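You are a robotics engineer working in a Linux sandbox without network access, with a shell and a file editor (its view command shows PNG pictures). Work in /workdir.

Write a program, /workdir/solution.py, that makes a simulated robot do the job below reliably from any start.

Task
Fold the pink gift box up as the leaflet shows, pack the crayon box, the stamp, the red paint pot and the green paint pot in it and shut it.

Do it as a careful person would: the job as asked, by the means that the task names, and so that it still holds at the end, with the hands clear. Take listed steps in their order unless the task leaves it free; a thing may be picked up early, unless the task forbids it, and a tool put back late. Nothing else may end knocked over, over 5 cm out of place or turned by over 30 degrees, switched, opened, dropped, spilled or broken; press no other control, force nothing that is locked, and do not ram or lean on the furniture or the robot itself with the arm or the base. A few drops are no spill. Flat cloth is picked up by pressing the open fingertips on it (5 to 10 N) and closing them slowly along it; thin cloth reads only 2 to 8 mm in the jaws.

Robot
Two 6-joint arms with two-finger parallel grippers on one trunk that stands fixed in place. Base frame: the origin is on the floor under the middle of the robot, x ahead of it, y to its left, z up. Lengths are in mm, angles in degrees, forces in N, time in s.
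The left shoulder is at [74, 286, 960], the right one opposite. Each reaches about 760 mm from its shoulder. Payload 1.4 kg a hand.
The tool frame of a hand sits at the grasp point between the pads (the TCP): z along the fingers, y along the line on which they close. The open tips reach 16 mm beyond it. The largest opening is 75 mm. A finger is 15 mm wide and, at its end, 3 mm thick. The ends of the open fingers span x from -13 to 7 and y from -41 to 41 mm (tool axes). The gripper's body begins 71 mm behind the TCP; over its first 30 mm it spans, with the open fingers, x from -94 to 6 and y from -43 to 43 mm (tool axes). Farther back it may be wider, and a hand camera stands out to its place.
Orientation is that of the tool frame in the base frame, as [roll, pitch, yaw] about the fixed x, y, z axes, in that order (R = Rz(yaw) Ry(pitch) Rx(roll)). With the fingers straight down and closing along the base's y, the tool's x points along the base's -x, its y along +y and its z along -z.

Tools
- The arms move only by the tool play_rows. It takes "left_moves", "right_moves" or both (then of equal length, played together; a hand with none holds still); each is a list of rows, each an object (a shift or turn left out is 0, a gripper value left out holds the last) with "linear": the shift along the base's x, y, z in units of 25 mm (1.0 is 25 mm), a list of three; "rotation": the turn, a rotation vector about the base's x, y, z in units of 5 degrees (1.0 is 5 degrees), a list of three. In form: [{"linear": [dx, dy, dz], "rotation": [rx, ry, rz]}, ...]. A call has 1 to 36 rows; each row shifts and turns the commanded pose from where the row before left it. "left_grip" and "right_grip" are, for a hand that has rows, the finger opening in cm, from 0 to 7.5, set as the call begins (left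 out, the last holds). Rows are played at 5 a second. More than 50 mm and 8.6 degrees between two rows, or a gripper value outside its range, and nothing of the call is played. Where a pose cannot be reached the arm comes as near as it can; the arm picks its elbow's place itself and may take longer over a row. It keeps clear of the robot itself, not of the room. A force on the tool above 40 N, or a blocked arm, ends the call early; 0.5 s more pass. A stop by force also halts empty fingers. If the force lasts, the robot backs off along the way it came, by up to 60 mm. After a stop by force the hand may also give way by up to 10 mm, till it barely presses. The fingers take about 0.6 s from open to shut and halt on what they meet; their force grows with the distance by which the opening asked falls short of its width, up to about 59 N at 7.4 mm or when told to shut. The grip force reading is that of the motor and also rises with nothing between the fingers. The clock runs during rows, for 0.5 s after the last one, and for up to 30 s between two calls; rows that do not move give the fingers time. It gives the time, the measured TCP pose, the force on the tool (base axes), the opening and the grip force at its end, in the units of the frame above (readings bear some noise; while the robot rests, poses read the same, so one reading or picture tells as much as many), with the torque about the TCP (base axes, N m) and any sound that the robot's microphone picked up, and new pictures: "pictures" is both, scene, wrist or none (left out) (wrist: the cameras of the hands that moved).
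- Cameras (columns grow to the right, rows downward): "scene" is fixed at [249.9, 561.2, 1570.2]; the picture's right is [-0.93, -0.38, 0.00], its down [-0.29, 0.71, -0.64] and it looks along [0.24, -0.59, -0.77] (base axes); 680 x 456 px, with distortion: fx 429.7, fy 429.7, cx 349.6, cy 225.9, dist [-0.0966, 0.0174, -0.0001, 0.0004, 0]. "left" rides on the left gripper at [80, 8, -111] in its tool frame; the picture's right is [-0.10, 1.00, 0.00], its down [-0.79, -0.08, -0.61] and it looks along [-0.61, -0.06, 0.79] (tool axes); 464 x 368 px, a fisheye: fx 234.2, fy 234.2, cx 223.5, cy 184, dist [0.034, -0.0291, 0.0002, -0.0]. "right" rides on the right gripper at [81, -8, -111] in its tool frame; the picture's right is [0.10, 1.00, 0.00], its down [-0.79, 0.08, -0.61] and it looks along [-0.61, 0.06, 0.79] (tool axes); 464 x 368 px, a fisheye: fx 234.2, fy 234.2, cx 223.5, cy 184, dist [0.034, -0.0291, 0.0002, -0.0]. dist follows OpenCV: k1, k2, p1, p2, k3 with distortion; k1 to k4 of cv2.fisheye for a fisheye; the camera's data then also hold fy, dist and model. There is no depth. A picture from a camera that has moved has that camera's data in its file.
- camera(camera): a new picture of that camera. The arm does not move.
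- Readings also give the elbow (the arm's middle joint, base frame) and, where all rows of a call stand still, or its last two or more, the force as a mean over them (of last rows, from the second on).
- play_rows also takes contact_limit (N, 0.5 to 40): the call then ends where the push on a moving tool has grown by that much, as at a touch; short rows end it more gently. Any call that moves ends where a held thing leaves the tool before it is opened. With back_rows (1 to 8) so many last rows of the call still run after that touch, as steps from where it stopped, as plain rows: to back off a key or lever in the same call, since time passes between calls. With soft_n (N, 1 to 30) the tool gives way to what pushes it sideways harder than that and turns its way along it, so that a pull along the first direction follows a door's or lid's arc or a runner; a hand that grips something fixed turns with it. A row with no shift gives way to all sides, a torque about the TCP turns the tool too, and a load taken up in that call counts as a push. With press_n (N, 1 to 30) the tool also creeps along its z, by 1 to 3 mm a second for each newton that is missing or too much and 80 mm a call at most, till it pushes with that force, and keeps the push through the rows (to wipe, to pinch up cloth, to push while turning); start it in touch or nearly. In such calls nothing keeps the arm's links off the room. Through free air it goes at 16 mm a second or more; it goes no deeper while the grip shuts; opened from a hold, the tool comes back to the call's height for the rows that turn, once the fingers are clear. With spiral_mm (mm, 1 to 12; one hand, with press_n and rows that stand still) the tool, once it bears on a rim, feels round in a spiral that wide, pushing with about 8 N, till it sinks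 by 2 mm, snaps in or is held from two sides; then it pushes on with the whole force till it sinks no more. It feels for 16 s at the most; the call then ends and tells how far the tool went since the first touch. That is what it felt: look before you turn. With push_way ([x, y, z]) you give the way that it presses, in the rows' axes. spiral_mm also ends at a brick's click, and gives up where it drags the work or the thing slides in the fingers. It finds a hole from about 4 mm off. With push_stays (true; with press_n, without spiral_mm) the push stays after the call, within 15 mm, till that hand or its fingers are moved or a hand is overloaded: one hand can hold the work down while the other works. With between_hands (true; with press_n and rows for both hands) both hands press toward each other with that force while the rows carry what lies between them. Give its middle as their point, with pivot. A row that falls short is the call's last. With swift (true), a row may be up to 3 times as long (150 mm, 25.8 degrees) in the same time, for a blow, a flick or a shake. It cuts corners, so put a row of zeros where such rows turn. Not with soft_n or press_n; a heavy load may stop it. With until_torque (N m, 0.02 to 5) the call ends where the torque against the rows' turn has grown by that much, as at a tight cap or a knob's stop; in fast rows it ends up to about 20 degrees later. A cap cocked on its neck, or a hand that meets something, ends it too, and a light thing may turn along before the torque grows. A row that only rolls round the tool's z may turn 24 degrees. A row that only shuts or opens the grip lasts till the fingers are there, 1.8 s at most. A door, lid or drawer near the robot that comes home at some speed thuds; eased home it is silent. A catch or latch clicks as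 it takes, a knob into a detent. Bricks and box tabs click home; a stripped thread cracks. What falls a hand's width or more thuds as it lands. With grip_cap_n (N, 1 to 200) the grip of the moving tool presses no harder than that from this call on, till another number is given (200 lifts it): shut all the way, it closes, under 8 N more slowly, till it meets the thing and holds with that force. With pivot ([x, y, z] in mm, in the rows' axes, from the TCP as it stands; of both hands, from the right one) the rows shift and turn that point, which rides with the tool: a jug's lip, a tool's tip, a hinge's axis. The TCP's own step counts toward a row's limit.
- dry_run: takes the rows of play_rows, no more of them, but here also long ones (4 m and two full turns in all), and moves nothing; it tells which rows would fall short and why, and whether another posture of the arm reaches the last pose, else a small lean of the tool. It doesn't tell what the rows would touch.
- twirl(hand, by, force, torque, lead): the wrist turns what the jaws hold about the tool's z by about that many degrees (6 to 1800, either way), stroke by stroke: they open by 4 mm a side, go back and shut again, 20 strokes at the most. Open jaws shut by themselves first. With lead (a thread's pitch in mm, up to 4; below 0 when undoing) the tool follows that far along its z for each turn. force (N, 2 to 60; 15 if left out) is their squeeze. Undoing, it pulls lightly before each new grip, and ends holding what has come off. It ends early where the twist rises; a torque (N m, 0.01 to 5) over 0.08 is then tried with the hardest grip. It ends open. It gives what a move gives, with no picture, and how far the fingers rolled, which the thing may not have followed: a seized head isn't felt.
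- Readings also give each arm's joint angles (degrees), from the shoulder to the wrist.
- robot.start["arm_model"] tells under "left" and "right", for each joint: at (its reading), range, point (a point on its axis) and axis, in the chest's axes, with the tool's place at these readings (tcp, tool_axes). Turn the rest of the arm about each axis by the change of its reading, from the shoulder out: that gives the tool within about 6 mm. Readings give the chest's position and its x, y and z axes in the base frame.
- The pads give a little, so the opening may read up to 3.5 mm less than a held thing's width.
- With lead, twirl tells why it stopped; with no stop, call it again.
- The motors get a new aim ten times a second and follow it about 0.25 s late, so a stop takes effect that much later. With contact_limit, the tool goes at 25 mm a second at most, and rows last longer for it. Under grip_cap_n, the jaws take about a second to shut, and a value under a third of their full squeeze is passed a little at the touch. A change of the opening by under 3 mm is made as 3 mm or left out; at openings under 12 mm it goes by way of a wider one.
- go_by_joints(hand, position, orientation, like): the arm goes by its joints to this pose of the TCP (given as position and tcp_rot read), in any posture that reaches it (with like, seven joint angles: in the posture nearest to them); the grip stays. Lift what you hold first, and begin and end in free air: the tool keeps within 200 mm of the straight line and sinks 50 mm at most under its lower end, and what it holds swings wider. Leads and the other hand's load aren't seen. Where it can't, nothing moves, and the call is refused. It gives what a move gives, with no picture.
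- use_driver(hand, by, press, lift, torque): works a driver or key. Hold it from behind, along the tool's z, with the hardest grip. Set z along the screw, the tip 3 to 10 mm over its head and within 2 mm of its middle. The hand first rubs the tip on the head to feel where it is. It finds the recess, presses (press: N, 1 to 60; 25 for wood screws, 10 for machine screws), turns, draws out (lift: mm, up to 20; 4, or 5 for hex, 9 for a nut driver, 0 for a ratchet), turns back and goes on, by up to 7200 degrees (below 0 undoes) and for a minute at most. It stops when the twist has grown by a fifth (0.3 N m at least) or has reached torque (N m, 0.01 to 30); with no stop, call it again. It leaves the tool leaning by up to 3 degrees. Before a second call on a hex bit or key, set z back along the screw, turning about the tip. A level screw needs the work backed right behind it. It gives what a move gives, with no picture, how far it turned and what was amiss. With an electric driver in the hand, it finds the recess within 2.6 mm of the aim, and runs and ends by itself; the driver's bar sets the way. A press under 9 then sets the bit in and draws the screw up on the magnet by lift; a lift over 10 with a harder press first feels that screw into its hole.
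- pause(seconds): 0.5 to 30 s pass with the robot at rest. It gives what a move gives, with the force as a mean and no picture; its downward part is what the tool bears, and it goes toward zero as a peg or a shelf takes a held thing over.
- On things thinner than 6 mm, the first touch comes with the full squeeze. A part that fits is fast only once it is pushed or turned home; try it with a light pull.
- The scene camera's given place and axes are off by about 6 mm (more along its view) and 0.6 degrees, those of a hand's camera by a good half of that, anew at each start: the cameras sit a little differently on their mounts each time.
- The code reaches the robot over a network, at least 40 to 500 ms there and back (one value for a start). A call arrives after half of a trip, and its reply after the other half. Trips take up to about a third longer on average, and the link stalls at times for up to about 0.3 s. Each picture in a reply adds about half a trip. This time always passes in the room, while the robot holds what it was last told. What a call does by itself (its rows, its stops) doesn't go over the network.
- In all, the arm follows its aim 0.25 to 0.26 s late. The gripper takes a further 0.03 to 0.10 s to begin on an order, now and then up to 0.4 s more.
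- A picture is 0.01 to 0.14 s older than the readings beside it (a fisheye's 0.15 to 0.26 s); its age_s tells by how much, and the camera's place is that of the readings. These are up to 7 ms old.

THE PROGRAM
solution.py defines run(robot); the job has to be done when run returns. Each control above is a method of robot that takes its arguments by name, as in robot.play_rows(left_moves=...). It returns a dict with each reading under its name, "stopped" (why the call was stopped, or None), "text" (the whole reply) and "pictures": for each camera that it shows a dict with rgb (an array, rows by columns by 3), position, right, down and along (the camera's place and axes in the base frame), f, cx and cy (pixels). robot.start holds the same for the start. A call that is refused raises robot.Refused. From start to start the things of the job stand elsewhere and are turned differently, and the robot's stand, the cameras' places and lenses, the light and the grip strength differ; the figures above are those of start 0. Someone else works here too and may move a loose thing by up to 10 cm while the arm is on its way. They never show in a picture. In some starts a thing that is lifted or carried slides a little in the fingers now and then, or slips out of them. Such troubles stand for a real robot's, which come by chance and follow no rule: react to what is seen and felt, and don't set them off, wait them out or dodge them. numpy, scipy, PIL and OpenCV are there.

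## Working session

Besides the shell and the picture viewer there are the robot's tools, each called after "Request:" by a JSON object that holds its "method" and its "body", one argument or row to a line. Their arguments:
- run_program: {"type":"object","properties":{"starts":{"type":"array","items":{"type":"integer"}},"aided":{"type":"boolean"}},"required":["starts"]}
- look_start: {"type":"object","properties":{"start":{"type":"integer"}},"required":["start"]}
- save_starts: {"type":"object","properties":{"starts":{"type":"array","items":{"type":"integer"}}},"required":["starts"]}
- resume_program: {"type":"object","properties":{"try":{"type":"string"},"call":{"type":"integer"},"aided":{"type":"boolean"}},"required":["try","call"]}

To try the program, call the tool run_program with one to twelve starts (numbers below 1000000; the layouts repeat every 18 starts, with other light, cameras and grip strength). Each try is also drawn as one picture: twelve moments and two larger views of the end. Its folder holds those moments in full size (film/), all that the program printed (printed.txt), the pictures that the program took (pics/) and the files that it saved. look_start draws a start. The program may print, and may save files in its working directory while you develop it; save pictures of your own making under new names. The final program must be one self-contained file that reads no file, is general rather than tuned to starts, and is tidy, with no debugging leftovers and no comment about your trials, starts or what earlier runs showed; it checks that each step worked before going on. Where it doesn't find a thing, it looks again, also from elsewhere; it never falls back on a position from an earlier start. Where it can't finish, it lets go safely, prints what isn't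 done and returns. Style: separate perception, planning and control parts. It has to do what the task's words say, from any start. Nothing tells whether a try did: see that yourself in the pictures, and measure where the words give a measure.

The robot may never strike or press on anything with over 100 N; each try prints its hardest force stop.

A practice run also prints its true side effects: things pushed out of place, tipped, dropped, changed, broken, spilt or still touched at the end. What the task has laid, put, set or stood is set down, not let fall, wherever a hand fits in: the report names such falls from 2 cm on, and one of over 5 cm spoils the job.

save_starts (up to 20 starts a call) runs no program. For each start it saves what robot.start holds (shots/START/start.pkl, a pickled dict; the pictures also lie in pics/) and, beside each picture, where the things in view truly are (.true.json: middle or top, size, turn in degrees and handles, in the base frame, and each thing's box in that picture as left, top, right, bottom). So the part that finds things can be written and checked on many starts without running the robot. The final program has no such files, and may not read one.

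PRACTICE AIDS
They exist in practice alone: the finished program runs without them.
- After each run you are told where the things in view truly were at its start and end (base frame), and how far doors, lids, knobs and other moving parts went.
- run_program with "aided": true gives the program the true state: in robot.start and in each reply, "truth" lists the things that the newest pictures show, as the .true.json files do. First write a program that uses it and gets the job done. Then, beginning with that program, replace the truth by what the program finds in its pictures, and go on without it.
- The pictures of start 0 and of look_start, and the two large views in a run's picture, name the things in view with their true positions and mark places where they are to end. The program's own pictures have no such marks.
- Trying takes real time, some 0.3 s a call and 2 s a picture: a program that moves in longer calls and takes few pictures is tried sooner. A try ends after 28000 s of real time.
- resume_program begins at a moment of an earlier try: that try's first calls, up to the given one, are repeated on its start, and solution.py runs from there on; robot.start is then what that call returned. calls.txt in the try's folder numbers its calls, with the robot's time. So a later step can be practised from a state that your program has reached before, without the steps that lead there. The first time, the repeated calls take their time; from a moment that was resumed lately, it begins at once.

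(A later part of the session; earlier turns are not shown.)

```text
truly, parts that move: pink gift box right side turns from 90 (shut) to 0 (open) degrees: 0 at the start, 0 to 139.8 on the way, 90.9 at the end; pink gift box right back ear turns from 90 (shut) to 0 (open) degrees: 0 at the start, -11.4 to 168 on the way, 89.4 at the end; pink gift box right front ear turns from 90 (shut) to 0 (open) degrees: -0 at the start, -11.5 to 158.7 on the way, 89.6 at the end; pink gift box back wall turns from 90 (shut) to 0 (open) degrees: -0 at the start, -0.1 to 90.7 on the way, 87.4 at the end; pink gift box front wall turns from 90 (shut) to 0 (open) degrees: -0 at the start, -0 to 90.9 on the way, 89.4 at the end; pink gift box right lid wing turns from 90 (shut) to 0 (open) degrees: 0 at the start, 0 to 170.1 on the way, 91.4 at the end; pink gift box wall top turns from 90 (shut) to 0 (open) degrees: -0 at the start, -0 to 97.8 on the way, 89.7 at the end; pink gift box inner wall turns from 90 (shut) to 0 (open) degrees: 0 at the start, -0.1 to 110.5 on the way, 89.4 at the end
The box is folded, packed and shut.

start 133: the program ran to its end; ended at 784 s after 556 calls; force stops 0; side effects: none; picture: runs/085_start133/film.png
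truly, at the start (base frame, mm): pink gift box middle [362.0, 237.0, 741.0], turned 167.0 degrees; crayon box middle [486.0, -212.0, 757.0], turned -86.0 degrees; pink gift box inside top [361.0, 236.0, 743.0], turned 167.0 degrees; stamp middle [321.0, -215.0, 758.0], turned -95.0 degrees; red paint pot middle [403.0, -176.0, 763.0], turned -109.0 degrees; green paint pot middle [404.0, -252.0, 763.0], turned -69.0 degrees; pink gift box back wall middle [339.0, 141.0, 741.0], turned to -0.0 degrees (shut 90.0, open 0.0); pink gift box right back ear middle [233.0, 166.0, 741.0], turned to 0.0 degrees (shut 90.0, open 0.0); pink gift box lid middle [318.0, 49.0, 741.0], turned to 0.0 degrees (shut 90.0, open 0.0); goods board middle [401.0, -214.0, 744.0], turned -89.0 degrees; pink gift box right lid wing middle [221.0, 69.0, 741.0], turned to 0.0 degrees (shut 90.0, open 0.0); pink gift box lid flap middle [298.0, -38.0, 741.0], turned to 0.0 degrees (shut 90.0, open 0.0); pink gift box right side middle [255.0, 262.0, 741.0], turned to 0.0 degrees (shut 90.0, open 0.0); pink gift box left back ear middle [446.0, 117.0, 741.0], turned to 0.0 degrees (shut 90.0, open 0.0); pink gift box left lid wing middle [414.0, 24.0, 741.0], turned to 0.0 degrees (shut 90.0, open 0.0); pink gift box left side middle [468.0, 213.0, 741.0], turned to 0.0 degrees (shut 90.0, open 0.0)
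truly, at the end (base frame, mm): pink gift box middle [366.0, 55.0, 741.0], turned 0.0 degrees; pink gift box inside top [366.0, 56.0, 743.0], turned 0.0 degrees; stamp middle [370.0, 25.0, 753.0], turned -89.0 degrees; red paint pot middle [318.0, 22.0, 758.0], turned -109.0 degrees; green paint pot middle [413.0, 26.0, 758.0], turned -68.0 degrees; pink gift box wall top middle [366.0, -19.0, 786.0], turned to 91.0 degrees (shut 90.0, open 0.0); pink gift box front wall middle [366.0, -22.0, 764.0], turned to 89.4 degrees (shut 90.0, open 0.0); pink gift box inner wall middle [366.0, -15.0, 764.0], turned to 88.2 degrees (shut 90.0, open 0.0); pink gift box back wall middle [366.0, 132.0, 764.0], turned to 87.4 degrees (shut 90.0, open 0.0); pink gift box lid flap middle [366.0, -10.0, 762.0], turned to 84.3 degrees (shut 90.0, open 0.0); pink gift box left front ear middle [309.0, -19.0, 763.0], turned to 89.6 degrees (shut 90.0, open 0.0); pink gift box right back ear middle [427.0, 128.0, 764.0], turned to 89.4 degrees (shut 90.0, open 0.0); pink gift box left back ear middle [305.0, 128.0, 763.0], turned to 89.5 degrees (shut 90.0, open 0.0); pink gift box lid middle [366.0, 62.0, 783.0], turned to 95.3 degrees (shut 90.0, open 0.0); pink gift box right lid wing middle [447.0, 60.0, 766.0], turned to 91.4 degrees (shut 90.0, open 0.0); pink gift box right side middle [452.0, 55.0, 764.0], turned to 89.7 degrees (shut 90.0, open 0.0)
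truly, parts that move: pink gift box back wall turns from 90 (shut) to 0 (open) degrees: -0 at the start, -0.3 to 90.7 on the way, 87.4 at the end; pink gift box right back ear turns from 90 (shut) to 0 (open) degrees: 0 at the start, -9.5 to 166.3 on the way, 89.4 at the end; pink gift box lid turns from 90 (shut) to 0 (open) degrees: 0 at the start, -0.3 to 95.3 on the way, 95.3 at the end; pink gift box right lid wing turns from 90 (shut) to 0 (open) degrees: 0 at the start, 0 to 168.4 on the way, 91.4 at the end; pink gift box lid flap turns from 90 (shut) to 0 (open) degrees: 0 at the start, 0 to 111.5 on the way, 84.3 at the end; pink gift box right side turns from 90 (shut) to 0 (open) degrees: 0 at the start, 0 to 139 on the way, 89.7 at the end; pink gift box left back ear turns from 90 (shut) to 0 (open) degrees: 0 at the start, -14.5 to 166.3 on the way, 89.5 at the end; pink gift box left lid wing turns from 90 (shut) to 0 (open) degrees: 0 at the start, 0 to 168.1 on the way, 91.8 at the end
The box is folded, packed and shut.

start 134: the program ran to its end; ended at 885 s after 555 calls; force stops 0; side effects: none; picture: runs/085_start134/film.png
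truly, at the start (base frame, mm): pink gift box middle [414.0, 241.0, 741.0], turned 179.0 degrees; crayon box middle [415.0, -242.0, 757.0], turned 114.0 degrees; pink gift box inside top [414.0, 240.0, 743.0], turned 179.0 degrees; stamp middle [568.0, -182.0, 758.0], turned 105.0 degrees; red paint pot middle [505.0, -247.0, 763.0], turned 91.0 degrees; green paint pot middle [477.0, -177.0, 763.0], turned 131.0 degrees; pink gift box right lid wing middle [313.0, 46.0, 741.0], turned to 0.0 degrees (shut 90.0, open 0.0); pink gift box right back ear middle [304.0, 144.0, 741.0], turned to 0.0 degrees (shut 90.0, open 0.0); pink gift box lid middle [412.0, 48.0, 741.0], turned to 0.0 degrees (shut 90.0, open 0.0); pink gift box lid flap middle [411.0, -41.0, 741.0], turned to 0.0 degrees (shut 90.0, open 0.0); pink gift box back wall middle [413.0, 142.0, 741.0], turned to -0.0 degrees (shut 90.0, open 0.0); pink gift box right side middle [304.0, 242.0, 741.0], turned to 0.0 degrees (shut 90.0, open 0.0); goods board middle [494.0, -211.0, 744.0], turned 111.0 degrees; pink gift box left lid wing middle [511.0, 44.0, 741.0], turned to 0.0 degrees (shut 90.0, open 0.0); pink gift box left back ear middle [522.0, 142.0, 741.0], turned to 0.0 degrees (shut 90.0, open 0.0); pink gift box right front ear middle [305.0, 344.0, 741.0], turned to -0.0 degrees (shut 90.0, open 0.0)
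truly, at the end (base frame, mm): pink gift box middle [355.0, 48.0, 741.0], turned 0.0 degrees; crayon box middle [356.0, 79.0, 752.0], turned 180.0 degrees; pink gift box inside top [355.0, 49.0, 743.0], turned 0.0 degrees; stamp middle [351.0, 20.0, 753.0], turned 91.0 degrees; pink gift box wall top middle [355.0, -26.0, 786.0], turned to 91.5 degrees (shut 90.0, open 0.0); pink gift box back wall middle [355.0, 125.0, 764.0], turned to 87.4 degrees (shut 90.0, open 0.0); pink gift box front wall middle [355.0, -29.0, 764.0], turned to 89.4 degrees (shut 90.0, open 0.0); pink gift box inner wall middle [355.0, -22.0, 764.0], turned to 87.7 degrees (shut 90.0, open 0.0); pink gift box lid flap middle [355.0, -17.0, 762.0], turned to 84.3 degrees (shut 90.0, open 0.0); pink gift box left front ear middle [297.0, -26.0, 763.0], turned to 89.6 degrees (shut 90.0, open 0.0); pink gift box right back ear middle [415.0, 121.0, 764.0], turned to 89.4 degrees (shut 90.0, open 0.0); pink gift box left back ear middle [294.0, 121.0, 763.0], turned to 89.4 degrees (shut 90.0, open 0.0); pink gift box lid middle [355.0, 55.0, 783.0], turned to 95.3 degrees (shut 90.0, open 0.0); pink gift box left side middle [269.0, 48.0, 764.0], turned to 91.3 degrees (shut 90.0, open 0.0); pink gift box left lid wing middle [273.0, 53.0, 766.0], turned to 91.2 degrees (shut 90.0, open 0.0); pink gift box right lid wing middle [436.0, 53.0, 766.0], turned to 91.8 degrees (shut 90.0, open 0.0)
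truly, parts that move: pink gift box right lid wing turns from 90 (shut) to 0 (open) degrees: 0 at the start, 0 to 170 on the way, 91.8 at the end; pink gift box right back ear turns from 90 (shut) to 0 (open) degrees: 0 at the start, -17 to 165.2 on the way, 89.4 at the end; pink gift box lid turns from 90 (shut) to 0 (open) degrees: 0 at the start, -0.3 to 95.3 on the way, 95.3 at the end; pink gift box lid flap turns from 90 (shut) to 0 (open) degrees: 0 at the start, 0 to 105.5 on the way, 84.3 at the end; pink gift box back wall turns from 90 (shut) to 0 (open) degrees: -0 at the start, -0.2 to 90.7 on the way, 87.4 at the end; pink gift box right side turns from 90 (shut) to 0 (open) degrees: 0 at the start, 0 to 142.1 on the way, 90.7 at the end; pink gift box left lid wing turns from 90 (shut) to 0 (open) degrees: 0 at the start, 0 to 168.4 on the way, 91.2 at the end; pink gift box left back ear turns from 90 (shut) to 0 (open) degrees: 0 at the start, -16.5 to 168.8 on the way, 89.4 at the end
The box is folded, packed and shut.

start 135: the program ran to its end; ended at 779 s after 560 calls; force stops 0; side effects: none; picture: runs/085_start135/film.png
truly, at the start (base frame, mm): pink gift box middle [484.0, 127.0, 741.0], turned 172.0 degrees; crayon box middle [339.0, -297.0, 757.0], turned 91.0 degrees; pink gift box inside top [484.0, 125.0, 743.0], turned 172.0 degrees; stamp middle [504.0, -302.0, 758.0], turned 82.0 degrees; red paint pot middle [420.0, -338.0, 763.0], turned 68.0 degrees; green paint pot middle [423.0, -262.0, 763.0], turned 108.0 degrees; pink gift box right back ear middle [362.0, 45.0, 741.0], turned to 0.0 degrees (shut 90.0, open 0.0); goods board middle [424.0, -300.0, 744.0], turned 88.0 degrees; pink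 gift box right side middle [376.0, 142.0, 741.0], turned to 0.0 degrees (shut 90.0, open 0.0); pink gift box right lid wing middle [358.0, -53.0, 741.0], turned to 0.0 degrees (shut 90.0, open 0.0); pink gift box lid flap middle [443.0, -153.0, 741.0], turned to 0.0 degrees (shut 90.0, open 0.0); pink gift box back wall middle [470.0, 29.0, 741.0], turned to -0.0 degrees (shut 90.0, open 0.0); pink gift box right front ear middle [391.0, 243.0, 741.0], turned to -0.0 degrees (shut 90.0, open 0.0); pink gift box lid middle [456.0, -64.0, 741.0], turned to 0.0 degrees (shut 90.0, open 0.0); pink gift box front wall middle [498.0, 225.0, 741.0], turned to -0.0 degrees (shut 90.0, open 0.0); pink gift box left lid wing middle [554.0, -81.0, 741.0], turned to 0.0 degrees (shut 90.0, open 0.0)
truly, at the end (base frame, mm): pink gift box middle [365.0, 48.0, 741.0], turned -2.0 degrees; crayon box middle [366.0, 77.0, 752.0], turned 177.0 degrees; pink gift box inside top [365.0, 49.0, 743.0], turned -2.0 degrees; red paint pot middle [313.0, 18.0, 758.0], turned 67.0 degrees; green paint pot middle [411.0, 14.0, 758.0], turned 107.0 degrees; pink gift box wall top middle [362.0, -26.0, 787.0], turned to 89.5 degrees (shut 90.0, open 0.0); pink gift box front wall middle [362.0, -29.0, 764.0], turned to 89.4 degrees (shut 90.0, open 0.0); pink gift box inner wall middle [362.0, -22.0, 764.0], turned to 89.7 degrees (shut 90.0, open 0.0); pink gift box back wall middle [368.0, 125.0, 764.0], turned to 87.4 degrees (shut 90.0, open 0.0); pink gift box lid flap middle [362.0, -17.0, 762.0], turned to 84.2 degrees (shut 90.0, open 0.0); pink gift box left front ear middle [304.0, -23.0, 764.0], turned to 89.6 degrees (shut 90.0, open 0.0); pink gift box left back ear middle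 [307.0, 123.0, 764.0], turned to 89.4 degrees (shut 90.0, open 0.0); pink gift box right back ear middle [429.0, 119.0, 764.0], turned to 89.4 degrees (shut 90.0, open 0.0); pink gift box lid middle [365.0, 55.0, 783.0], turned to 95.3 degrees (shut 90.0, open 0.0); pink gift box left side middle [279.0, 51.0, 764.0], turned to 90.3 degrees (shut 90.0, open 0.0); pink gift box left lid wing middle [284.0, 56.0, 766.0], turned to 91.7 degrees (shut 90.0, open 0.0)
truly, parts that move: pink gift box right back ear turns from 90 (shut) to 0 (open) degrees: 0 at the start, -8 to 166.3 on the way, 89.4 at the end; pink gift box right side turns from 90 (shut) to 0 (open) degrees: 0 at the start, 0 to 138 on the way, 89.7 at the end; pink gift box right lid wing turns from 90 (shut) to 0 (open) degrees: 0 at the start, 0 to 167.2 on the way, 90.5 at the end; pink gift box lid flap turns from 90 (shut) to 0 (open) degrees: 0 at the start, 0 to 110 on the way, 84.2 at the end; pink gift box back wall turns from 90 (shut) to 0 (open) degrees: -0 at the start, -0.1 to 90.7 on the way, 87.4 at the end; pink gift box right front ear turns from 90 (shut) to 0 (open) degrees: -0 at the start, -8 to 160 on the way, 89.6 at the end; pink gift box lid turns from 90 (shut) to 0 (open) degrees: 0 at the start, -0.4 to 95.3 on the way, 95.3 at the end; pink gift box front wall turns from 90 (shut) to 0 (open) degrees: -0 at the start, -6 to 91.4 on the way, 89.4 at the end
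The box is folded, packed and shut.

start 136: the program ran to its end; ended at 761 s after 538 calls; force stops 0; side effects: none; picture: runs/085_start136/film.png
truly, at the start (base frame, mm): pink gift box middle [440.0, 271.0, 741.0], turned -161.0 degrees; crayon box middle [512.0, -181.0, 757.0], turned -102.0 degrees; pink gift box inside top [441.0, 269.0, 743.0], turned -161.0 degrees; stamp middle [353.0, -140.0, 758.0], turned -111.0 degrees; red paint pot middle [442.0, -124.0, 763.0], turned -125.0 degrees; green paint pot middle [423.0, -198.0, 763.0], turned -85.0 degrees; pink gift box right back ear middle [368.0, 143.0, 741.0], turned to 0.0 degrees (shut 90.0, open 0.0); pink gift box right side middle [336.0, 236.0, 741.0], turned to 0.0 degrees (shut 90.0, open 0.0); pink gift box right lid wing middle [408.0, 53.0, 741.0], turned to 0.0 degrees (shut 90.0, open 0.0); pink gift box back wall middle [472.0, 177.0, 741.0], turned to -0.0 degrees (shut 90.0, open 0.0); pink gift box right front ear middle [304.0, 333.0, 741.0], turned to -0.0 degrees (shut 90.0, open 0.0); goods board middle [430.0, -160.0, 744.0], turned -105.0 degrees; pink gift box lid middle [501.0, 88.0, 741.0], turned to 0.0 degrees (shut 90.0, open 0.0); pink gift box front wall middle [408.0, 365.0, 741.0], turned to -0.0 degrees (shut 90.0, open 0.0); pink gift box wall top middle [400.0, 390.0, 741.0], turned to -0.0 degrees (shut 90.0, open 0.0); pink gift box inner wall middle [392.0, 414.0, 741.0], turned to 0.0 degrees (shut 90.0, open 0.0)
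truly, at the end (base frame, mm): pink gift box middle [348.0, 43.0, 741.0], turned -1.0 degrees; crayon box middle [352.0, 75.0, 752.0], turned -180.0 degrees; pink gift box inside top [348.0, 44.0, 743.0], turned -1.0 degrees; stamp middle [349.0, 14.0, 753.0], turned -90.0 degrees; pink gift box wall top middle [347.0, -31.0, 787.0], turned to 90.5 degrees (shut 90.0, open 0.0); pink gift box front wall middle [347.0, -34.0, 764.0], turned to 89.4 degrees (shut 90.0, open 0.0); pink gift box back wall middle [349.0, 120.0, 764.0], turned to 87.4 degrees (shut 90.0, open 0.0); pink gift box inner wall middle [347.0, -27.0, 764.0], turned to 88.6 degrees (shut 90.0, open 0.0); pink gift box lid flap middle [347.0, -22.0, 762.0], turned to 84.3 degrees (shut 90.0, open 0.0); pink gift box left front ear middle [290.0, -30.0, 763.0], turned to 89.6 degrees (shut 90.0, open 0.0); pink gift box right back ear middle [411.0, 115.0, 764.0], turned to 89.8 degrees (shut 90.0, open 0.0); pink gift box left back ear middle [289.0, 117.0, 763.0], turned to 89.6 degrees (shut 90.0, open 0.0); pink gift box lid middle [348.0, 50.0, 783.0], turned to 95.2 degrees (shut 90.0, open 0.0); goods board middle [430.0, -160.0, 744.0], turned -104.0 degrees; pink gift box left side middle [262.0, 44.0, 764.0], turned to 91.7 degrees (shut 90.0, open 0.0); pink gift box left lid wing middle [267.0, 49.0, 766.0], turned to 92.0 degrees (shut 90.0, open 0.0)
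truly, parts that move: pink gift box right back ear turns from 90 (shut) to 0 (open) degrees: 0 at the start, -11.8 to 167.6 on the way, 89.8 at the end; pink gift box right side turns from 90 (shut) to 0 (open) degrees: 0 at the start, 0 to 140.1 on the way, 89.2 at the end; pink gift box right lid wing turns from 90 (shut) to 0 (open) degrees: 0 at the start, 0 to 168.1 on the way, 91.2 at the end; pink gift box back wall turns from 90 (shut) to 0 (open) degrees: -0 at the start, -0.1 to 90.7 on the way, 87.4 at the end; pink gift box right front ear turns from 90 (shut) to 0 (open) degrees: -0 at the start, -11.9 to 158.3 on the way, 89.6 at the end; pink gift box lid turns from 90 (shut) to 0 (open) degrees: 0 at the start, -0.3 to 95.2 on the way, 95.2 at the end; pink gift box front wall turns from 90 (shut) to 0 (open) degrees: -0 at the start, -0 to 90.7 on the way, 89.4 at the end; pink gift box wall top turns from 90 (shut) to 0 (open) degrees: -0 at the start, -0 to 97.8 on the way, 90.5 at the end
The box is folded, packed and shut.

start 137: the program ran to its end; ended at 859 s after 596 calls; force stops 0; side effects: none; picture: runs/085_start137/film.png
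truly, at the start (base frame, mm): pink gift box middle [401.0, 124.0, 741.0], turned -179.0 degrees; crayon box middle [475.0, -313.0, 757.0], turned -88.0 degrees; pink gift box inside top [402.0, 122.0, 743.0], turned -179.0 degrees; stamp middle [310.0, -309.0, 758.0], turned -97.0 degrees; red paint pot middle [394.0, -273.0, 763.0], turned -111.0 degrees; green paint pot middle [392.0, -349.0, 763.0], turned -71.0 degrees; pink gift box right back ear middle [295.0, 23.0, 741.0], turned to 0.0 degrees (shut 90.0, open 0.0); pink gift box right side middle [292.0, 122.0, 741.0], turned to 0.0 degrees (shut 90.0, open 0.0); goods board middle [390.0, -311.0, 744.0], turned -91.0 degrees; pink gift box right lid wing middle [307.0, -74.0, 741.0], turned to 0.0 degrees (shut 90.0, open 0.0); pink gift box back wall middle [404.0, 25.0, 741.0], turned to -0.0 degrees (shut 90.0, open 0.0); pink gift box lid middle [406.0, -69.0, 741.0], turned to 0.0 degrees (shut 90.0, open 0.0); pink gift box right front ear middle [290.0, 223.0, 741.0], turned to -0.0 degrees (shut 90.0, open 0.0); pink gift box lid flap middle [408.0, -158.0, 741.0], turned to 0.0 degrees (shut 90.0, open 0.0); pink gift box front wall middle [399.0, 223.0, 741.0], turned to -0.0 degrees (shut 90.0, open 0.0); pink gift box left back ear middle [513.0, 28.0, 741.0], turned to 0.0 degrees (shut 90.0, open 0.0)
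truly, at the end (base frame, mm): pink gift box middle [353.0, 55.0, 741.0], turned -1.0 degrees; pink gift box inside top [353.0, 57.0, 743.0], turned -1.0 degrees; stamp middle [352.0, 26.0, 753.0], turned -91.0 degrees; red paint pot middle [305.0, 26.0, 758.0], turned -114.0 degrees; green paint pot middle [400.0, 28.0, 758.0], turned -71.0 degrees; pink gift box wall top middle [352.0, -18.0, 787.0], turned to 84.9 degrees (shut 90.0, open 0.0); pink gift box back wall middle [355.0, 133.0, 764.0], turned to 87.4 degrees (shut 90.0, open 0.0); pink gift box front wall middle [352.0, -22.0, 764.0], turned to 89.4 degrees (shut 90.0, open 0.0); pink gift box inner wall middle [352.0, -14.0, 765.0], turned to 94.2 degrees (shut 90.0, open 0.0); pink gift box lid flap middle [352.0, -10.0, 762.0], turned to 84.3 degrees (shut 90.0, open 0.0); pink gift box left front ear middle [295.0, -17.0, 763.0], turned to 89.6 degrees (shut 90.0, open 0.0); pink gift box right back ear middle [416.0, 128.0, 764.0], turned to 89.4 degrees (shut 90.0, open 0.0); pink gift box left back ear middle [294.0, 130.0, 763.0], turned to 89.4 degrees (shut 90.0, open 0.0); pink gift box lid middle [353.0, 62.0, 783.0], turned to 95.3 degrees (shut 90.0, open 0.0); pink gift box left side middle [267.0, 57.0, 764.0], turned to 91.2 degrees (shut 90.0, open 0.0); pink gift box left lid wing middle [272.0, 62.0, 766.0], turned to 91.2 degrees (shut 90.0, open 0.0)
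truly, parts that move: pink gift box right back ear turns from 90 (shut) to 0 (open) degrees: 0 at the start, -10.7 to 167.8 on the way, 89.4 at the end; pink gift box right side turns from 90 (shut) to 0 (open) degrees: 0 at the start, 0 to 139.4 on the way, 89.7 at the end; pink gift box right lid wing turns from 90 (shut) to 0 (open) degrees: 0 at the start, 0 to 169.5 on the way, 91.8 at the end; pink gift box back wall turns from 90 (shut) to 0 (open) degrees: -0 at the start, -0.1 to 90.7 on the way, 87.4 at the end; pink gift box lid turns from 90 (shut) to 0 (open) degrees: 0 at the start, -0.3 to 95.3 on the way, 95.3 at the end; pink gift box right front ear turns from 90 (shut) to 0 (open) degrees: -0 at the start, -10.7 to 156.9 on the way, 89.6 at the end; pink gift box lid flap turns from 90 (shut) to 0 (open) degrees: 0 at the start, 0 to 107.9 on the way, 84.3 at the end; pink gift box front wall turns from 90 (shut) to 0 (open) degrees: -0 at the start, -0.4 to 91.4 on the way, 89.4 at the end
The box is folded, packed and shut.

start 138: the program ran to its end; ended at 805 s after 549 calls; force stops 0; side effects: none; picture: runs/085_start138/film.png
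truly, at the start (base frame, mm): pink gift box middle [440.0, 128.0, 741.0], turned 146.0 degrees; crayon box middle [571.0, -225.0, 757.0], turned -87.0 degrees; pink gift box inside top [439.0, 127.0, 743.0], turned 146.0 degrees; stamp middle [406.0, -225.0, 758.0], turned -96.0 degrees; red paint pot middle [489.0, -187.0, 763.0], turned -110.0 degrees; green paint pot middle [489.0, -263.0, 763.0], turned -70.0 degrees; pink gift box right lid wing middle [248.0, 21.0, 741.0], turned to 0.0 degrees (shut 90.0, open 0.0); pink gift box right back ear middle [294.0, 107.0, 741.0], turned to 0.0 degrees (shut 90.0, open 0.0); pink gift box lid middle [332.0, -32.0, 741.0], turned to -0.0 degrees (shut 90.0, open 0.0); pink gift box back wall middle [384.0, 46.0, 741.0], turned to -0.0 degrees (shut 90.0, open 0.0); pink gift box lid flap middle [282.0, -106.0, 741.0], turned to 0.0 degrees (shut 90.0, open 0.0); pink gift box left lid wing middle [412.0, -90.0, 741.0], turned to 0.0 degrees (shut 90.0, open 0.0); goods board middle [486.0, -225.0, 744.0], turned -90.0 degrees; pink gift box right side middle [349.0, 189.0, 741.0], turned to 0.0 degrees (shut 90.0, open 0.0); pink gift box left back ear middle [475.0, -15.0, 741.0], turned to 0.0 degrees (shut 90.0, open 0.0); pink gift box left side middle [530.0, 67.0, 741.0], turned to 0.0 degrees (shut 90.0, open 0.0)
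truly, at the end (base frame, mm): pink gift box middle [366.0, 41.0, 741.0], turned 1.0 degrees; crayon box middle [366.0, 71.0, 752.0], turned 1.0 degrees; pink gift box inside top [366.0, 43.0, 743.0], turned 1.0 degrees; stamp middle [364.0, 13.0, 753.0], turned -88.0 degrees; pink gift box wall top middle [367.0, -32.0, 786.0], turned to 91.2 degrees (shut 90.0, open 0.0); pink gift box front wall middle [367.0, -36.0, 764.0], turned to 89.4 degrees (shut 90.0, open 0.0); pink gift box inner wall middle [367.0, -28.0, 764.0], turned to 87.9 degrees (shut 90.0, open 0.0); pink gift box lid flap middle [367.0, -24.0, 762.0], turned to 84.3 degrees (shut 90.0, open 0.0); pink gift box back wall middle [364.0, 119.0, 764.0], turned to 87.4 degrees (shut 90.0, open 0.0); pink gift box left front ear middle [310.0, -33.0, 764.0], turned to 89.6 degrees (shut 90.0, open 0.0); pink gift box right back ear middle [425.0, 116.0, 764.0], turned to 89.4 degrees (shut 90.0, open 0.0); pink gift box left back ear middle [304.0, 113.0, 764.0], turned to 89.4 degrees (shut 90.0, open 0.0); pink gift box lid middle [366.0, 48.0, 783.0], turned to 95.3 degrees (shut 90.0, open 0.0); pink gift box left side middle [280.0, 40.0, 764.0], turned to 90.7 degrees (shut 90.0, open 0.0); pink gift box left lid wing middle [284.0, 45.0, 766.0], turned to 91.1 degrees (shut 90.0, open 0.0); pink gift box right lid wing middle [448.0, 48.0, 766.0], turned to 89.7 degrees (shut 90.0, open 0.0)
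truly, parts that move: pink gift box right lid wing turns from 90 (shut) to 0 (open) degrees: 0 at the start, 0 to 166.1 on the way, 89.7 at the end; pink gift box right back ear turns from 90 (shut) to 0 (open) degrees: 0 at the start, -10.8 to 167.3 on the way, 89.4 at the end; pink gift box lid turns from 90 (shut) to 0 (open) degrees: -0 at the start, -0.2 to 95.3 on the way, 95.3 at the end; pink gift box back wall turns from 90 (shut) to 0 (open) degrees: -0 at the start, -0.2 to 90.7 on the way, 87.4 at the end; pink gift box lid flap turns from 90 (shut) to 0 (open) degrees: 0 at the start, 0 to 108.9 on the way, 84.3 at the end; pink gift box left lid wing turns from 90 (shut) to 0 (open) degrees: 0 at the start, 0 to 169.3 on the way, 91.1 at the end; pink gift box right side turns from 90 (shut) to 0 (open) degrees: 0 at the start, 0 to 139.4 on the way, 89.7 at the end; pink gift box left back ear turns from 90 (shut) to 0 (open) degrees: 0 at the start, -13.8 to 167.8 on the way, 89.4 at the end
The box is folded, packed and shut.

start 139: the program ran to its end; ended at 922 s after 635 calls; force stops 0; side effects: none; picture: runs/085_start139/film.png
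truly, at the start (base frame, mm): pink gift box middle [461.0, 213.0, 741.0], turned 175.0 degrees; crayon box middle [602.0, -194.0, 757.0], turned -79.0 degrees; pink gift box inside top [461.0, 211.0, 743.0], turned 175.0 degrees; stamp middle [439.0, -218.0, 758.0], turned -88.0 degrees; red paint pot middle [516.0, -168.0, 763.0], turned -102.0 degrees; green paint pot middle [527.0, -244.0, 763.0], turned -62.0 degrees; pink gift box right back ear middle [344.0, 124.0, 741.0], turned to 0.0 degrees (shut 90.0, open 0.0); pink gift box right lid wing middle [345.0, 26.0, 741.0], turned to 0.0 degrees (shut 90.0, open 0.0); pink gift box right side middle [352.0, 223.0, 741.0], turned to 0.0 degrees (shut 90.0, open 0.0); pink gift box lid flap middle [437.0, -69.0, 741.0], turned to 0.0 degrees (shut 90.0, open 0.0); pink gift box back wall middle [453.0, 114.0, 741.0], turned to -0.0 degrees (shut 90.0, open 0.0); pink gift box lid middle [444.0, 21.0, 741.0], turned to 0.0 degrees (shut 90.0, open 0.0); goods board middle [518.0, -207.0, 744.0], turned -82.0 degrees; pink gift box right front ear middle [361.0, 324.0, 741.0], turned to -0.0 degrees (shut 90.0, open 0.0); pink gift box left lid wing middle [543.0, 9.0, 741.0], turned to 0.0 degrees (shut 90.0, open 0.0); pink gift box left back ear middle [561.0, 105.0, 741.0], turned to 0.0 degrees (shut 90.0, open 0.0)
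truly, at the end (base frame, mm): pink gift box middle [369.0, 55.0, 741.0], turned 1.0 degrees; crayon box middle [373.0, 86.0, 752.0], turned -180.0 degrees; pink gift box inside top [369.0, 57.0, 743.0], turned 1.0 degrees; stamp middle [371.0, 28.0, 753.0], turned -89.0 degrees; pink gift box wall top middle [371.0, -18.0, 787.0], turned to 87.8 degrees (shut 90.0, open 0.0); pink gift box back wall middle [368.0, 133.0, 764.0], turned to 87.7 degrees (shut 90.0, open 0.0); pink gift box front wall middle [371.0, -22.0, 764.0], turned to 89.4 degrees (shut 90.0, open 0.0); pink gift box inner wall middle [371.0, -14.0, 765.0], turned to 91.3 degrees (shut 90.0, open 0.0); pink gift box lid flap middle [371.0, -10.0, 762.0], turned to 84.7 degrees (shut 90.0, open 0.0); pink gift box left back ear middle [307.0, 126.0, 764.0], turned to 92.4 degrees (shut 90.0, open 0.0); pink gift box left front ear middle [313.0, -19.0, 764.0], turned to 89.6 degrees (shut 90.0, open 0.0); pink gift box right back ear middle [429.0, 129.0, 764.0], turned to 92.3 degrees (shut 90.0, open 0.0); pink gift box lid middle [369.0, 62.0, 783.0], turned to 94.9 degrees (shut 90.0, open 0.0); pink gift box left lid wing middle [288.0, 58.0, 766.0], turned to 91.3 degrees (shut 90.0, open 0.0); pink gift box left side middle [283.0, 54.0, 764.0], turned to 90.2 degrees (shut 90.0, open 0.0); pink gift box right lid wing middle [451.0, 62.0, 766.0], turned to 91.6 degrees (shut 90.0, open 0.0)
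truly, parts that move: pink gift box right back ear turns from 90 (shut) to 0 (open) degrees: 0 at the start, -5.8 to 170 on the way, 92.3 at the end; pink gift box right lid wing turns from 90 (shut) to 0 (open) degrees: 0 at the start, 0 to 169 on the way, 91.6 at the end; pink gift box right side turns from 90 (shut) to 0 (open) degrees: 0 at the start, 0 to 136.9 on the way, 89.7 at the end; pink gift box lid flap turns from 90 (shut) to 0 (open) degrees: 0 at the start, 0 to 116.9 on the way, 84.7 at the end; pink gift box back wall turns from 90 (shut) to 0 (open) degrees: -0 at the start, -0.2 to 90.7 on the way, 87.7 at the end; pink gift box lid turns from 90 (shut) to 0 (open) degrees: 0 at the start, -0.4 to 94.9 on the way, 94.9 at the end; pink gift box right front ear turns from 90 (shut) to 0 (open) degrees: -0 at the start, -5.8 to 159.5 on the way, 89.6 at the end; pink gift box left lid wing turns from 90 (shut) to 0 (open) degrees: 0 at the start, 0 to 166.5 on the way, 91.3 at the end
The box is folded, packed and shut.

start 140: the program ran to its end; ended at 817 s after 535 calls; force stops 0; side effects: none; picture: runs/085_start140/film.png
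truly, at the start (base frame, mm): pink gift box middle [497.0, 198.0, 741.0], turned -160.0 degrees; crayon box middle [599.0, -242.0, 757.0], turned -93.0 degrees; pink gift box inside top [498.0, 196.0, 743.0], turned -160.0 degrees; stamp middle [435.0, -224.0, 758.0], turned -102.0 degrees; red paint pot middle [521.0, -195.0, 763.0], turned -116.0 degrees; green paint pot middle [513.0, -271.0, 763.0], turned -76.0 degrees; pink gift box right back ear middle [428.0, 68.0, 741.0], turned to 0.0 degrees (shut 90.0, open 0.0); pink gift box right side middle [394.0, 161.0, 741.0], turned to 0.0 degrees (shut 90.0, open 0.0); pink gift box right lid wing middle [470.0, -20.0, 741.0], turned to 0.0 degrees (shut 90.0, open 0.0); pink gift box right front ear middle [360.0, 257.0, 741.0], turned to -0.0 degrees (shut 90.0, open 0.0); pink gift box back wall middle [530.0, 104.0, 741.0], turned to -0.0 degrees (shut 90.0, open 0.0); pink gift box lid middle [562.0, 16.0, 741.0], turned to 0.0 degrees (shut 90.0, open 0.0); pink gift box front wall middle [464.0, 291.0, 741.0], turned to -0.0 degrees (shut 90.0, open 0.0); pink gift box wall top middle [455.0, 316.0, 741.0], turned to -0.0 degrees (shut 90.0, open 0.0); pink gift box inner wall middle [446.0, 340.0, 741.0], turned to 0.0 degrees (shut 90.0, open 0.0); pink gift box lid flap middle [592.0, -68.0, 741.0], turned to 0.0 degrees (shut 90.0, open 0.0)
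truly, at the end (base frame, mm): pink gift box middle [359.0, 46.0, 741.0], turned 0.0 degrees; crayon box middle [361.0, 74.0, 752.0], turned 0.0 degrees; pink gift box inside top [359.0, 47.0, 743.0], turned 0.0 degrees; stamp middle [362.0, 14.0, 753.0], turned -90.0 degrees; pink gift box wall top middle [359.0, -28.0, 786.0], turned to 91.4 degrees (shut 90.0, open 0.0); pink gift box front wall middle [359.0, -31.0, 764.0], turned to 89.4 degrees (shut 90.0, open 0.0); pink gift box inner wall middle [359.0, -24.0, 764.0], turned to 87.7 degrees (shut 90.0, open 0.0); pink gift box back wall middle [359.0, 123.0, 764.0], turned to 87.4 degrees (shut 90.0, open 0.0); pink gift box lid flap middle [359.0, -19.0, 762.0], turned to 84.3 degrees (shut 90.0, open 0.0); pink gift box left front ear middle [302.0, -28.0, 764.0], turned to 89.6 degrees (shut 90.0, open 0.0); pink gift box right back ear middle [420.0, 119.0, 764.0], turned to 89.4 degrees (shut 90.0, open 0.0); pink gift box left back ear middle [298.0, 119.0, 764.0], turned to 89.4 degrees (shut 90.0, open 0.0); pink gift box lid middle [359.0, 53.0, 783.0], turned to 95.3 degrees (shut 90.0, open 0.0); pink gift box left side middle [273.0, 45.0, 764.0], turned to 90.9 degrees (shut 90.0, open 0.0); pink gift box left lid wing middle [277.0, 50.0, 766.0], turned to 90.8 degrees (shut 90.0, open 0.0); pink gift box right lid wing middle [441.0, 51.0, 766.0], turned to 90.6 degrees (shut 90.0, open 0.0)
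truly, parts that move: pink gift box right back ear turns from 90 (shut) to 0 (open) degrees: 0 at the start, -16.6 to 167.7 on the way, 89.4 at the end; pink gift box right side turns from 90 (shut) to 0 (open) degrees: 0 at the start, 0 to 141.9 on the way, 90.2 at the end; pink gift box right lid wing turns from 90 (shut) to 0 (open) degrees: 0 at the start, 0 to 169.1 on the way, 90.6 at the end; pink gift box right front ear turns from 90 (shut) to 0 (open) degrees: -0 at the start, -16.6 to 159.9 on the way, 89.6 at the end; pink gift box back wall turns from 90 (shut) to 0 (open) degrees: -0 at the start, -0.2 to 90.7 on the way, 87.4 at the end; pink gift box lid turns from 90 (shut) to 0 (open) degrees: 0 at the start, -0.2 to 95.3 on the way, 95.3 at the end; pink gift box front wall turns from 90 (shut) to 0 (open) degrees: -0 at the start, -1.3 to 90.9 on the way, 89.4 at the end; pink gift box wall top turns from 90 (shut) to 0 (open) degrees: -0 at the start, -0.1 to 97.9 on the way, 91.4 at the end
The box is folded, packed and shut.

start 141: the program ran to its end; ended at 820 s after 565 calls; force stops 0; side effects: none; picture: runs/085_start141/film.png
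truly, at the start (base frame, mm): pink gift box middle [438.0, 107.0, 741.0], turned 158.0 degrees; crayon box middle [620.0, -289.0, 757.0], turned -82.0 degrees; pink gift box inside top [437.0, 105.0, 743.0], turned 158.0 degrees; stamp middle [455.0, -305.0, 758.0], turned -91.0 degrees; red paint pot middle [534.0, -259.0, 763.0], turned -105.0 degrees; green paint pot middle [542.0, -335.0, 763.0], turned -65.0 degrees; pink gift box right back ear middle [300.0, 56.0, 741.0], turned to 0.0 degrees (shut 90.0, open 0.0); pink gift box right lid wing middle [273.0, -39.0, 741.0], turned to 0.0 degrees (shut 90.0, open 0.0); pink gift box right side middle [336.0, 147.0, 741.0], turned to 0.0 degrees (shut 90.0, open 0.0); pink gift box back wall middle [401.0, 15.0, 741.0], turned to -0.0 degrees (shut 90.0, open 0.0); pink gift box lid middle [366.0, -73.0, 741.0], turned to -0.0 degrees (shut 90.0, open 0.0); pink gift box lid flap middle [333.0, -156.0, 741.0], turned to 0.0 degrees (shut 90.0, open 0.0); pink gift box right front ear middle [374.0, 242.0, 741.0], turned to -0.0 degrees (shut 90.0, open 0.0); pink gift box left lid wing middle [457.0, -112.0, 741.0], turned to 0.0 degrees (shut 90.0, open 0.0); pink gift box left back ear middle [502.0, -25.0, 741.0], turned to 0.0 degrees (shut 90.0, open 0.0); pink gift box front wall middle [474.0, 199.0, 741.0], turned to -0.0 degrees (shut 90.0, open 0.0)
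truly, at the end (base frame, mm): pink gift box middle [339.0, 48.0, 741.0], turned -1.0 degrees; crayon box middle [343.0, 78.0, 752.0], turned 178.0 degrees; pink gift box inside top [339.0, 49.0, 743.0], turned -1.0 degrees; red paint pot middle [291.0, 21.0, 758.0], turned -135.0 degrees; green paint pot middle [386.0, 18.0, 758.0], turned -63.0 degrees; pink gift box wall top middle [338.0, -26.0, 786.0], turned to 91.1 degrees (shut 90.0, open 0.0); pink gift box front wall middle [338.0, -29.0, 764.0], turned to 89.4 degrees (shut 90.0, open 0.0); pink gift box inner wall middle [338.0, -22.0, 764.0], turned to 88.1 degrees (shut 90.0, open 0.0); pink gift box back wall middle [341.0, 125.0, 764.0], turned to 87.4 degrees (shut 90.0, open 0.0); pink gift box lid flap middle [338.0, -18.0, 762.0], turned to 84.2 degrees (shut 90.0, open 0.0); pink gift box left front ear middle [280.0, -25.0, 764.0], turned to 89.6 degrees (shut 90.0, open 0.0); pink gift box left back ear middle [280.0, 122.0, 764.0], turned to 89.4 degrees (shut 90.0, open 0.0); pink gift box right back ear middle [402.0, 120.0, 764.0], turned to 89.4 degrees (shut 90.0, open 0.0); pink gift box lid middle [340.0, 55.0, 783.0], turned to 95.3 degrees (shut 90.0, open 0.0); pink gift box left lid wing middle [258.0, 54.0, 766.0], turned to 91.9 degrees (shut 90.0, open 0.0); pink gift box left side middle [253.0, 49.0, 764.0], turned to 90.8 degrees (shut 90.0, open 0.0)
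truly, parts that move: pink gift box right back ear turns from 90 (shut) to 0 (open) degrees: 0 at the start, -11.3 to 167.5 on the way, 89.4 at the end; pink gift box right lid wing turns from 90 (shut) to 0 (open) degrees: 0 at the start, 0 to 168 on the way, 91.1 at the end; pink gift box right side turns from 90 (shut) to 0 (open) degrees: 0 at the start, 0 to 139.8 on the way, 89.7 at the end; pink gift box back wall turns from 90 (shut) to 0 (open) degrees: -0 at the start, -0.1 to 90.7 on the way, 87.4 at the end; pink gift box lid turns from 90 (shut) to 0 (open) degrees: -0 at the start, -0.3 to 95.3 on the way, 95.3 at the end; pink gift box lid flap turns from 90 (shut) to 0 (open) degrees: 0 at the start, 0 to 109.3 on the way, 84.2 at the end; pink gift box right front ear turns from 90 (shut) to 0 (open) degrees: -0 at the start, -11.3 to 159.2 on the way, 89.6 at the end; pink gift box left lid wing turns from 90 (shut) to 0 (open) degrees: 0 at the start, 0 to 170 on the way, 91.9 at the end
The box is folded, packed and shut.
```

View /workdir/runs/085_start130/film.png

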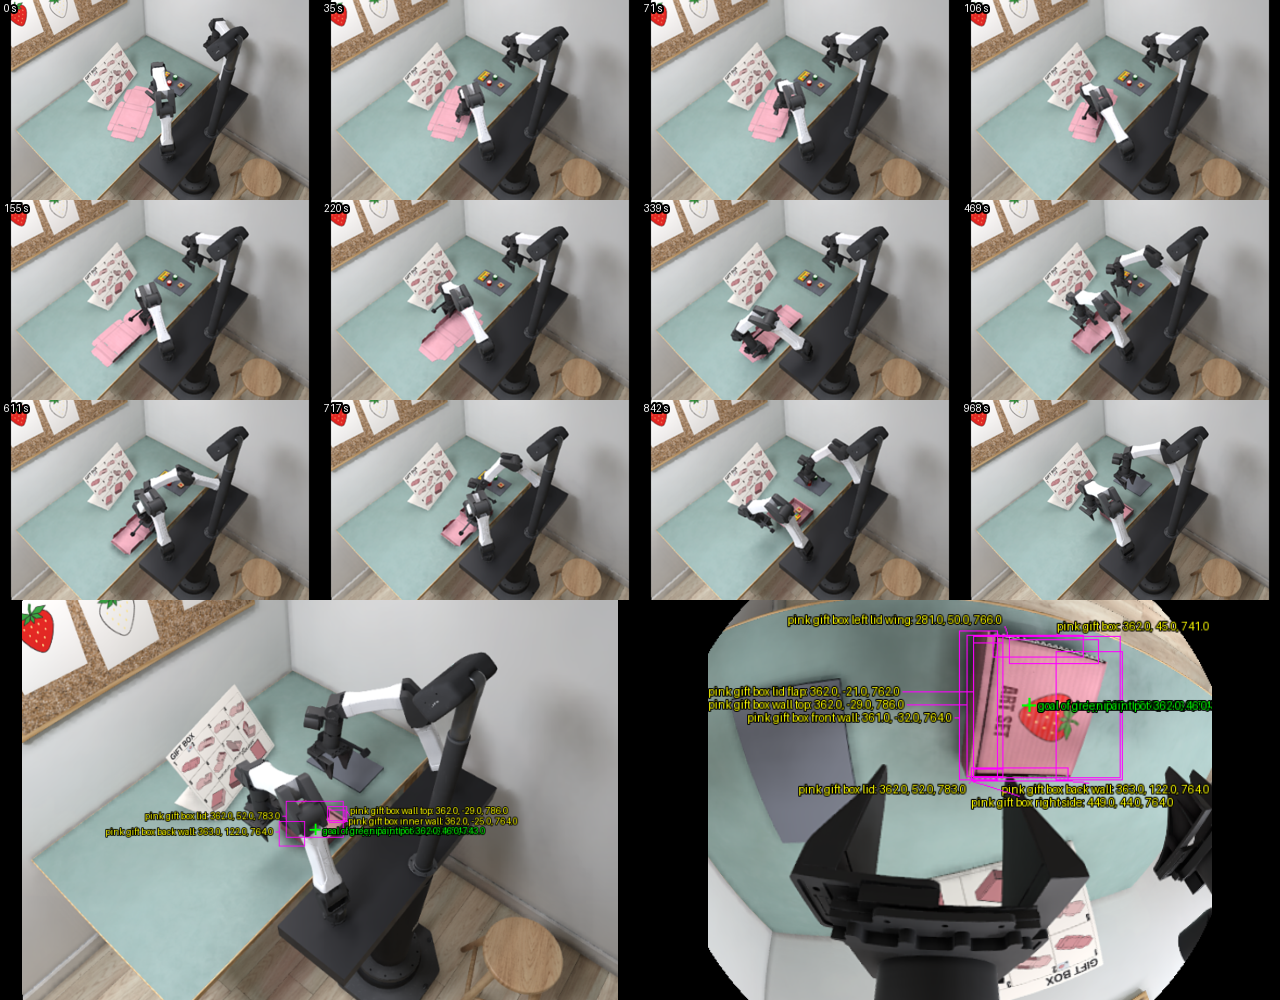

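```bash
cd /workdir; ls runs/085_start130; ls runs/085_start130/pics | tail -24 | tr '\n' ' '; ls runs/085_start130/film; tail -5 runs/085_start130/calls.txt | cut -c1-250; cat dev/mont.py
```

```text
calls.txt
film
film.png
pics
printed.txt
solution.py
489_right.json 489_right.png 492_right.json 492_right.png 502_right.json 502_right.png 504_right.json 504_right.png 507_right.json 507_right.png 518_right.json 518_right.png 520_right.json 520_right.png 523_right.json 523_right.png 533_right.json 533_right.png 536_right.json 536_right.png 546_right.json 546_right.png 578_right.json 578_right.png 00_0s.png
01_35s.png
02_71s.png
03_106s.png
04_155s.png
05_220s.png
06_339s.png
07_469s.png
08_611s.png
09_717s.png
10_842s.png
11_968s.png
522 962.4 s camera
523 964.1 s play_rows
524 965.5 s play_rows
525 966.7 s play_rows
526 968.1 s play_rows
import sys,cv2,numpy as np
def mont(files,out='/tmp/m.png',cols=3,scale=1.0):
    ims=[cv2.imread(f) if isinstance(f,str) else f for f in files]
    ims=[cv2.resize(i,None,fx=scale,fy=scale,interpolation=cv2.INTER_CUBIC) for i in ims]
    H=max(i.shape[0] for i in ims);W=max(i.shape[1] for i in ims)
    cols=min(cols,len(ims));rows=-(-len(ims)//cols);M=np.zeros((H*rows,W*cols,3),np.uint8)
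    for k,i in enumerate(ims):
        if isinstance(files[k],str): cv2.putText(i,files[k].split('/')[-1][:-4],(5,16),0,0.55,(0,255,255),2)
        M[k//cols*H:k//cols*H+i.shape[0],k%cols*W:k%cols*W+i.shape[1]]=i
    cv2.imwrite(out,M)
if __name__=='__main__': mont(sys.argv[3:],cols=int(sys.argv[1]),scale=float(sys.argv[2]))
```

```bash
cd /workdir; python3 - <<'E'
import glob,cv2,numpy as np
for tag,k in (('open',-3),('shut',-1)):
    ims=[]
    for s in range(130,142):
        f=sorted(glob.glob(f'runs/085_start{s}/pics/*.png'))[k]
        i=cv2.imread(f)[:276,50:420].copy();cv2.putText(i,str(s),(5,20),0,.7,(0,255,255),2);ims.append(i)
    cv2.imwrite(f'/tmp/{tag}.png',np.vstack([np.hstack(ims[r*4:r*4+4]) for r in range(3)]))
E
for s in $(seq 130 141); do echo $s $(cat runs/085_start$s/printed.txt | head -3) $(awk '{print $4}' runs/085_start$s/calls.txt | sort | uniq -c | tr '\n' ' '); done
```

```text
130 The box is folded, packed and shut. 76 camera 76 pause 374 play_rows
131 The box is folded, packed and shut. 82 camera 82 pause 408 play_rows
132 The box is folded, packed and shut. 77 camera 77 pause 375 play_rows
133 The box is folded, packed and shut. 80 camera 80 pause 396 play_rows
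134 The box is folded, packed and shut. 81 camera 81 pause 393 play_rows
135 The box is folded, packed and shut. 81 camera 81 pause 398 play_rows
136 The box is folded, packed and shut. 80 camera 81 pause 377 play_rows
137 The box is folded, packed and shut. 82 camera 4 go_by_joints 83 pause 427 play_rows
138 The box is folded, packed and shut. 80 camera 2 go_by_joints 80 pause 387 play_rows
139 The box is folded, packed and shut. 88 camera 88 pause 459 play_rows
140 The box is folded, packed and shut. 77 camera 77 pause 381 play_rows
141 The box is folded, packed and shut. 83 camera 3 go_by_joints 85 pause 394 play_rows
```

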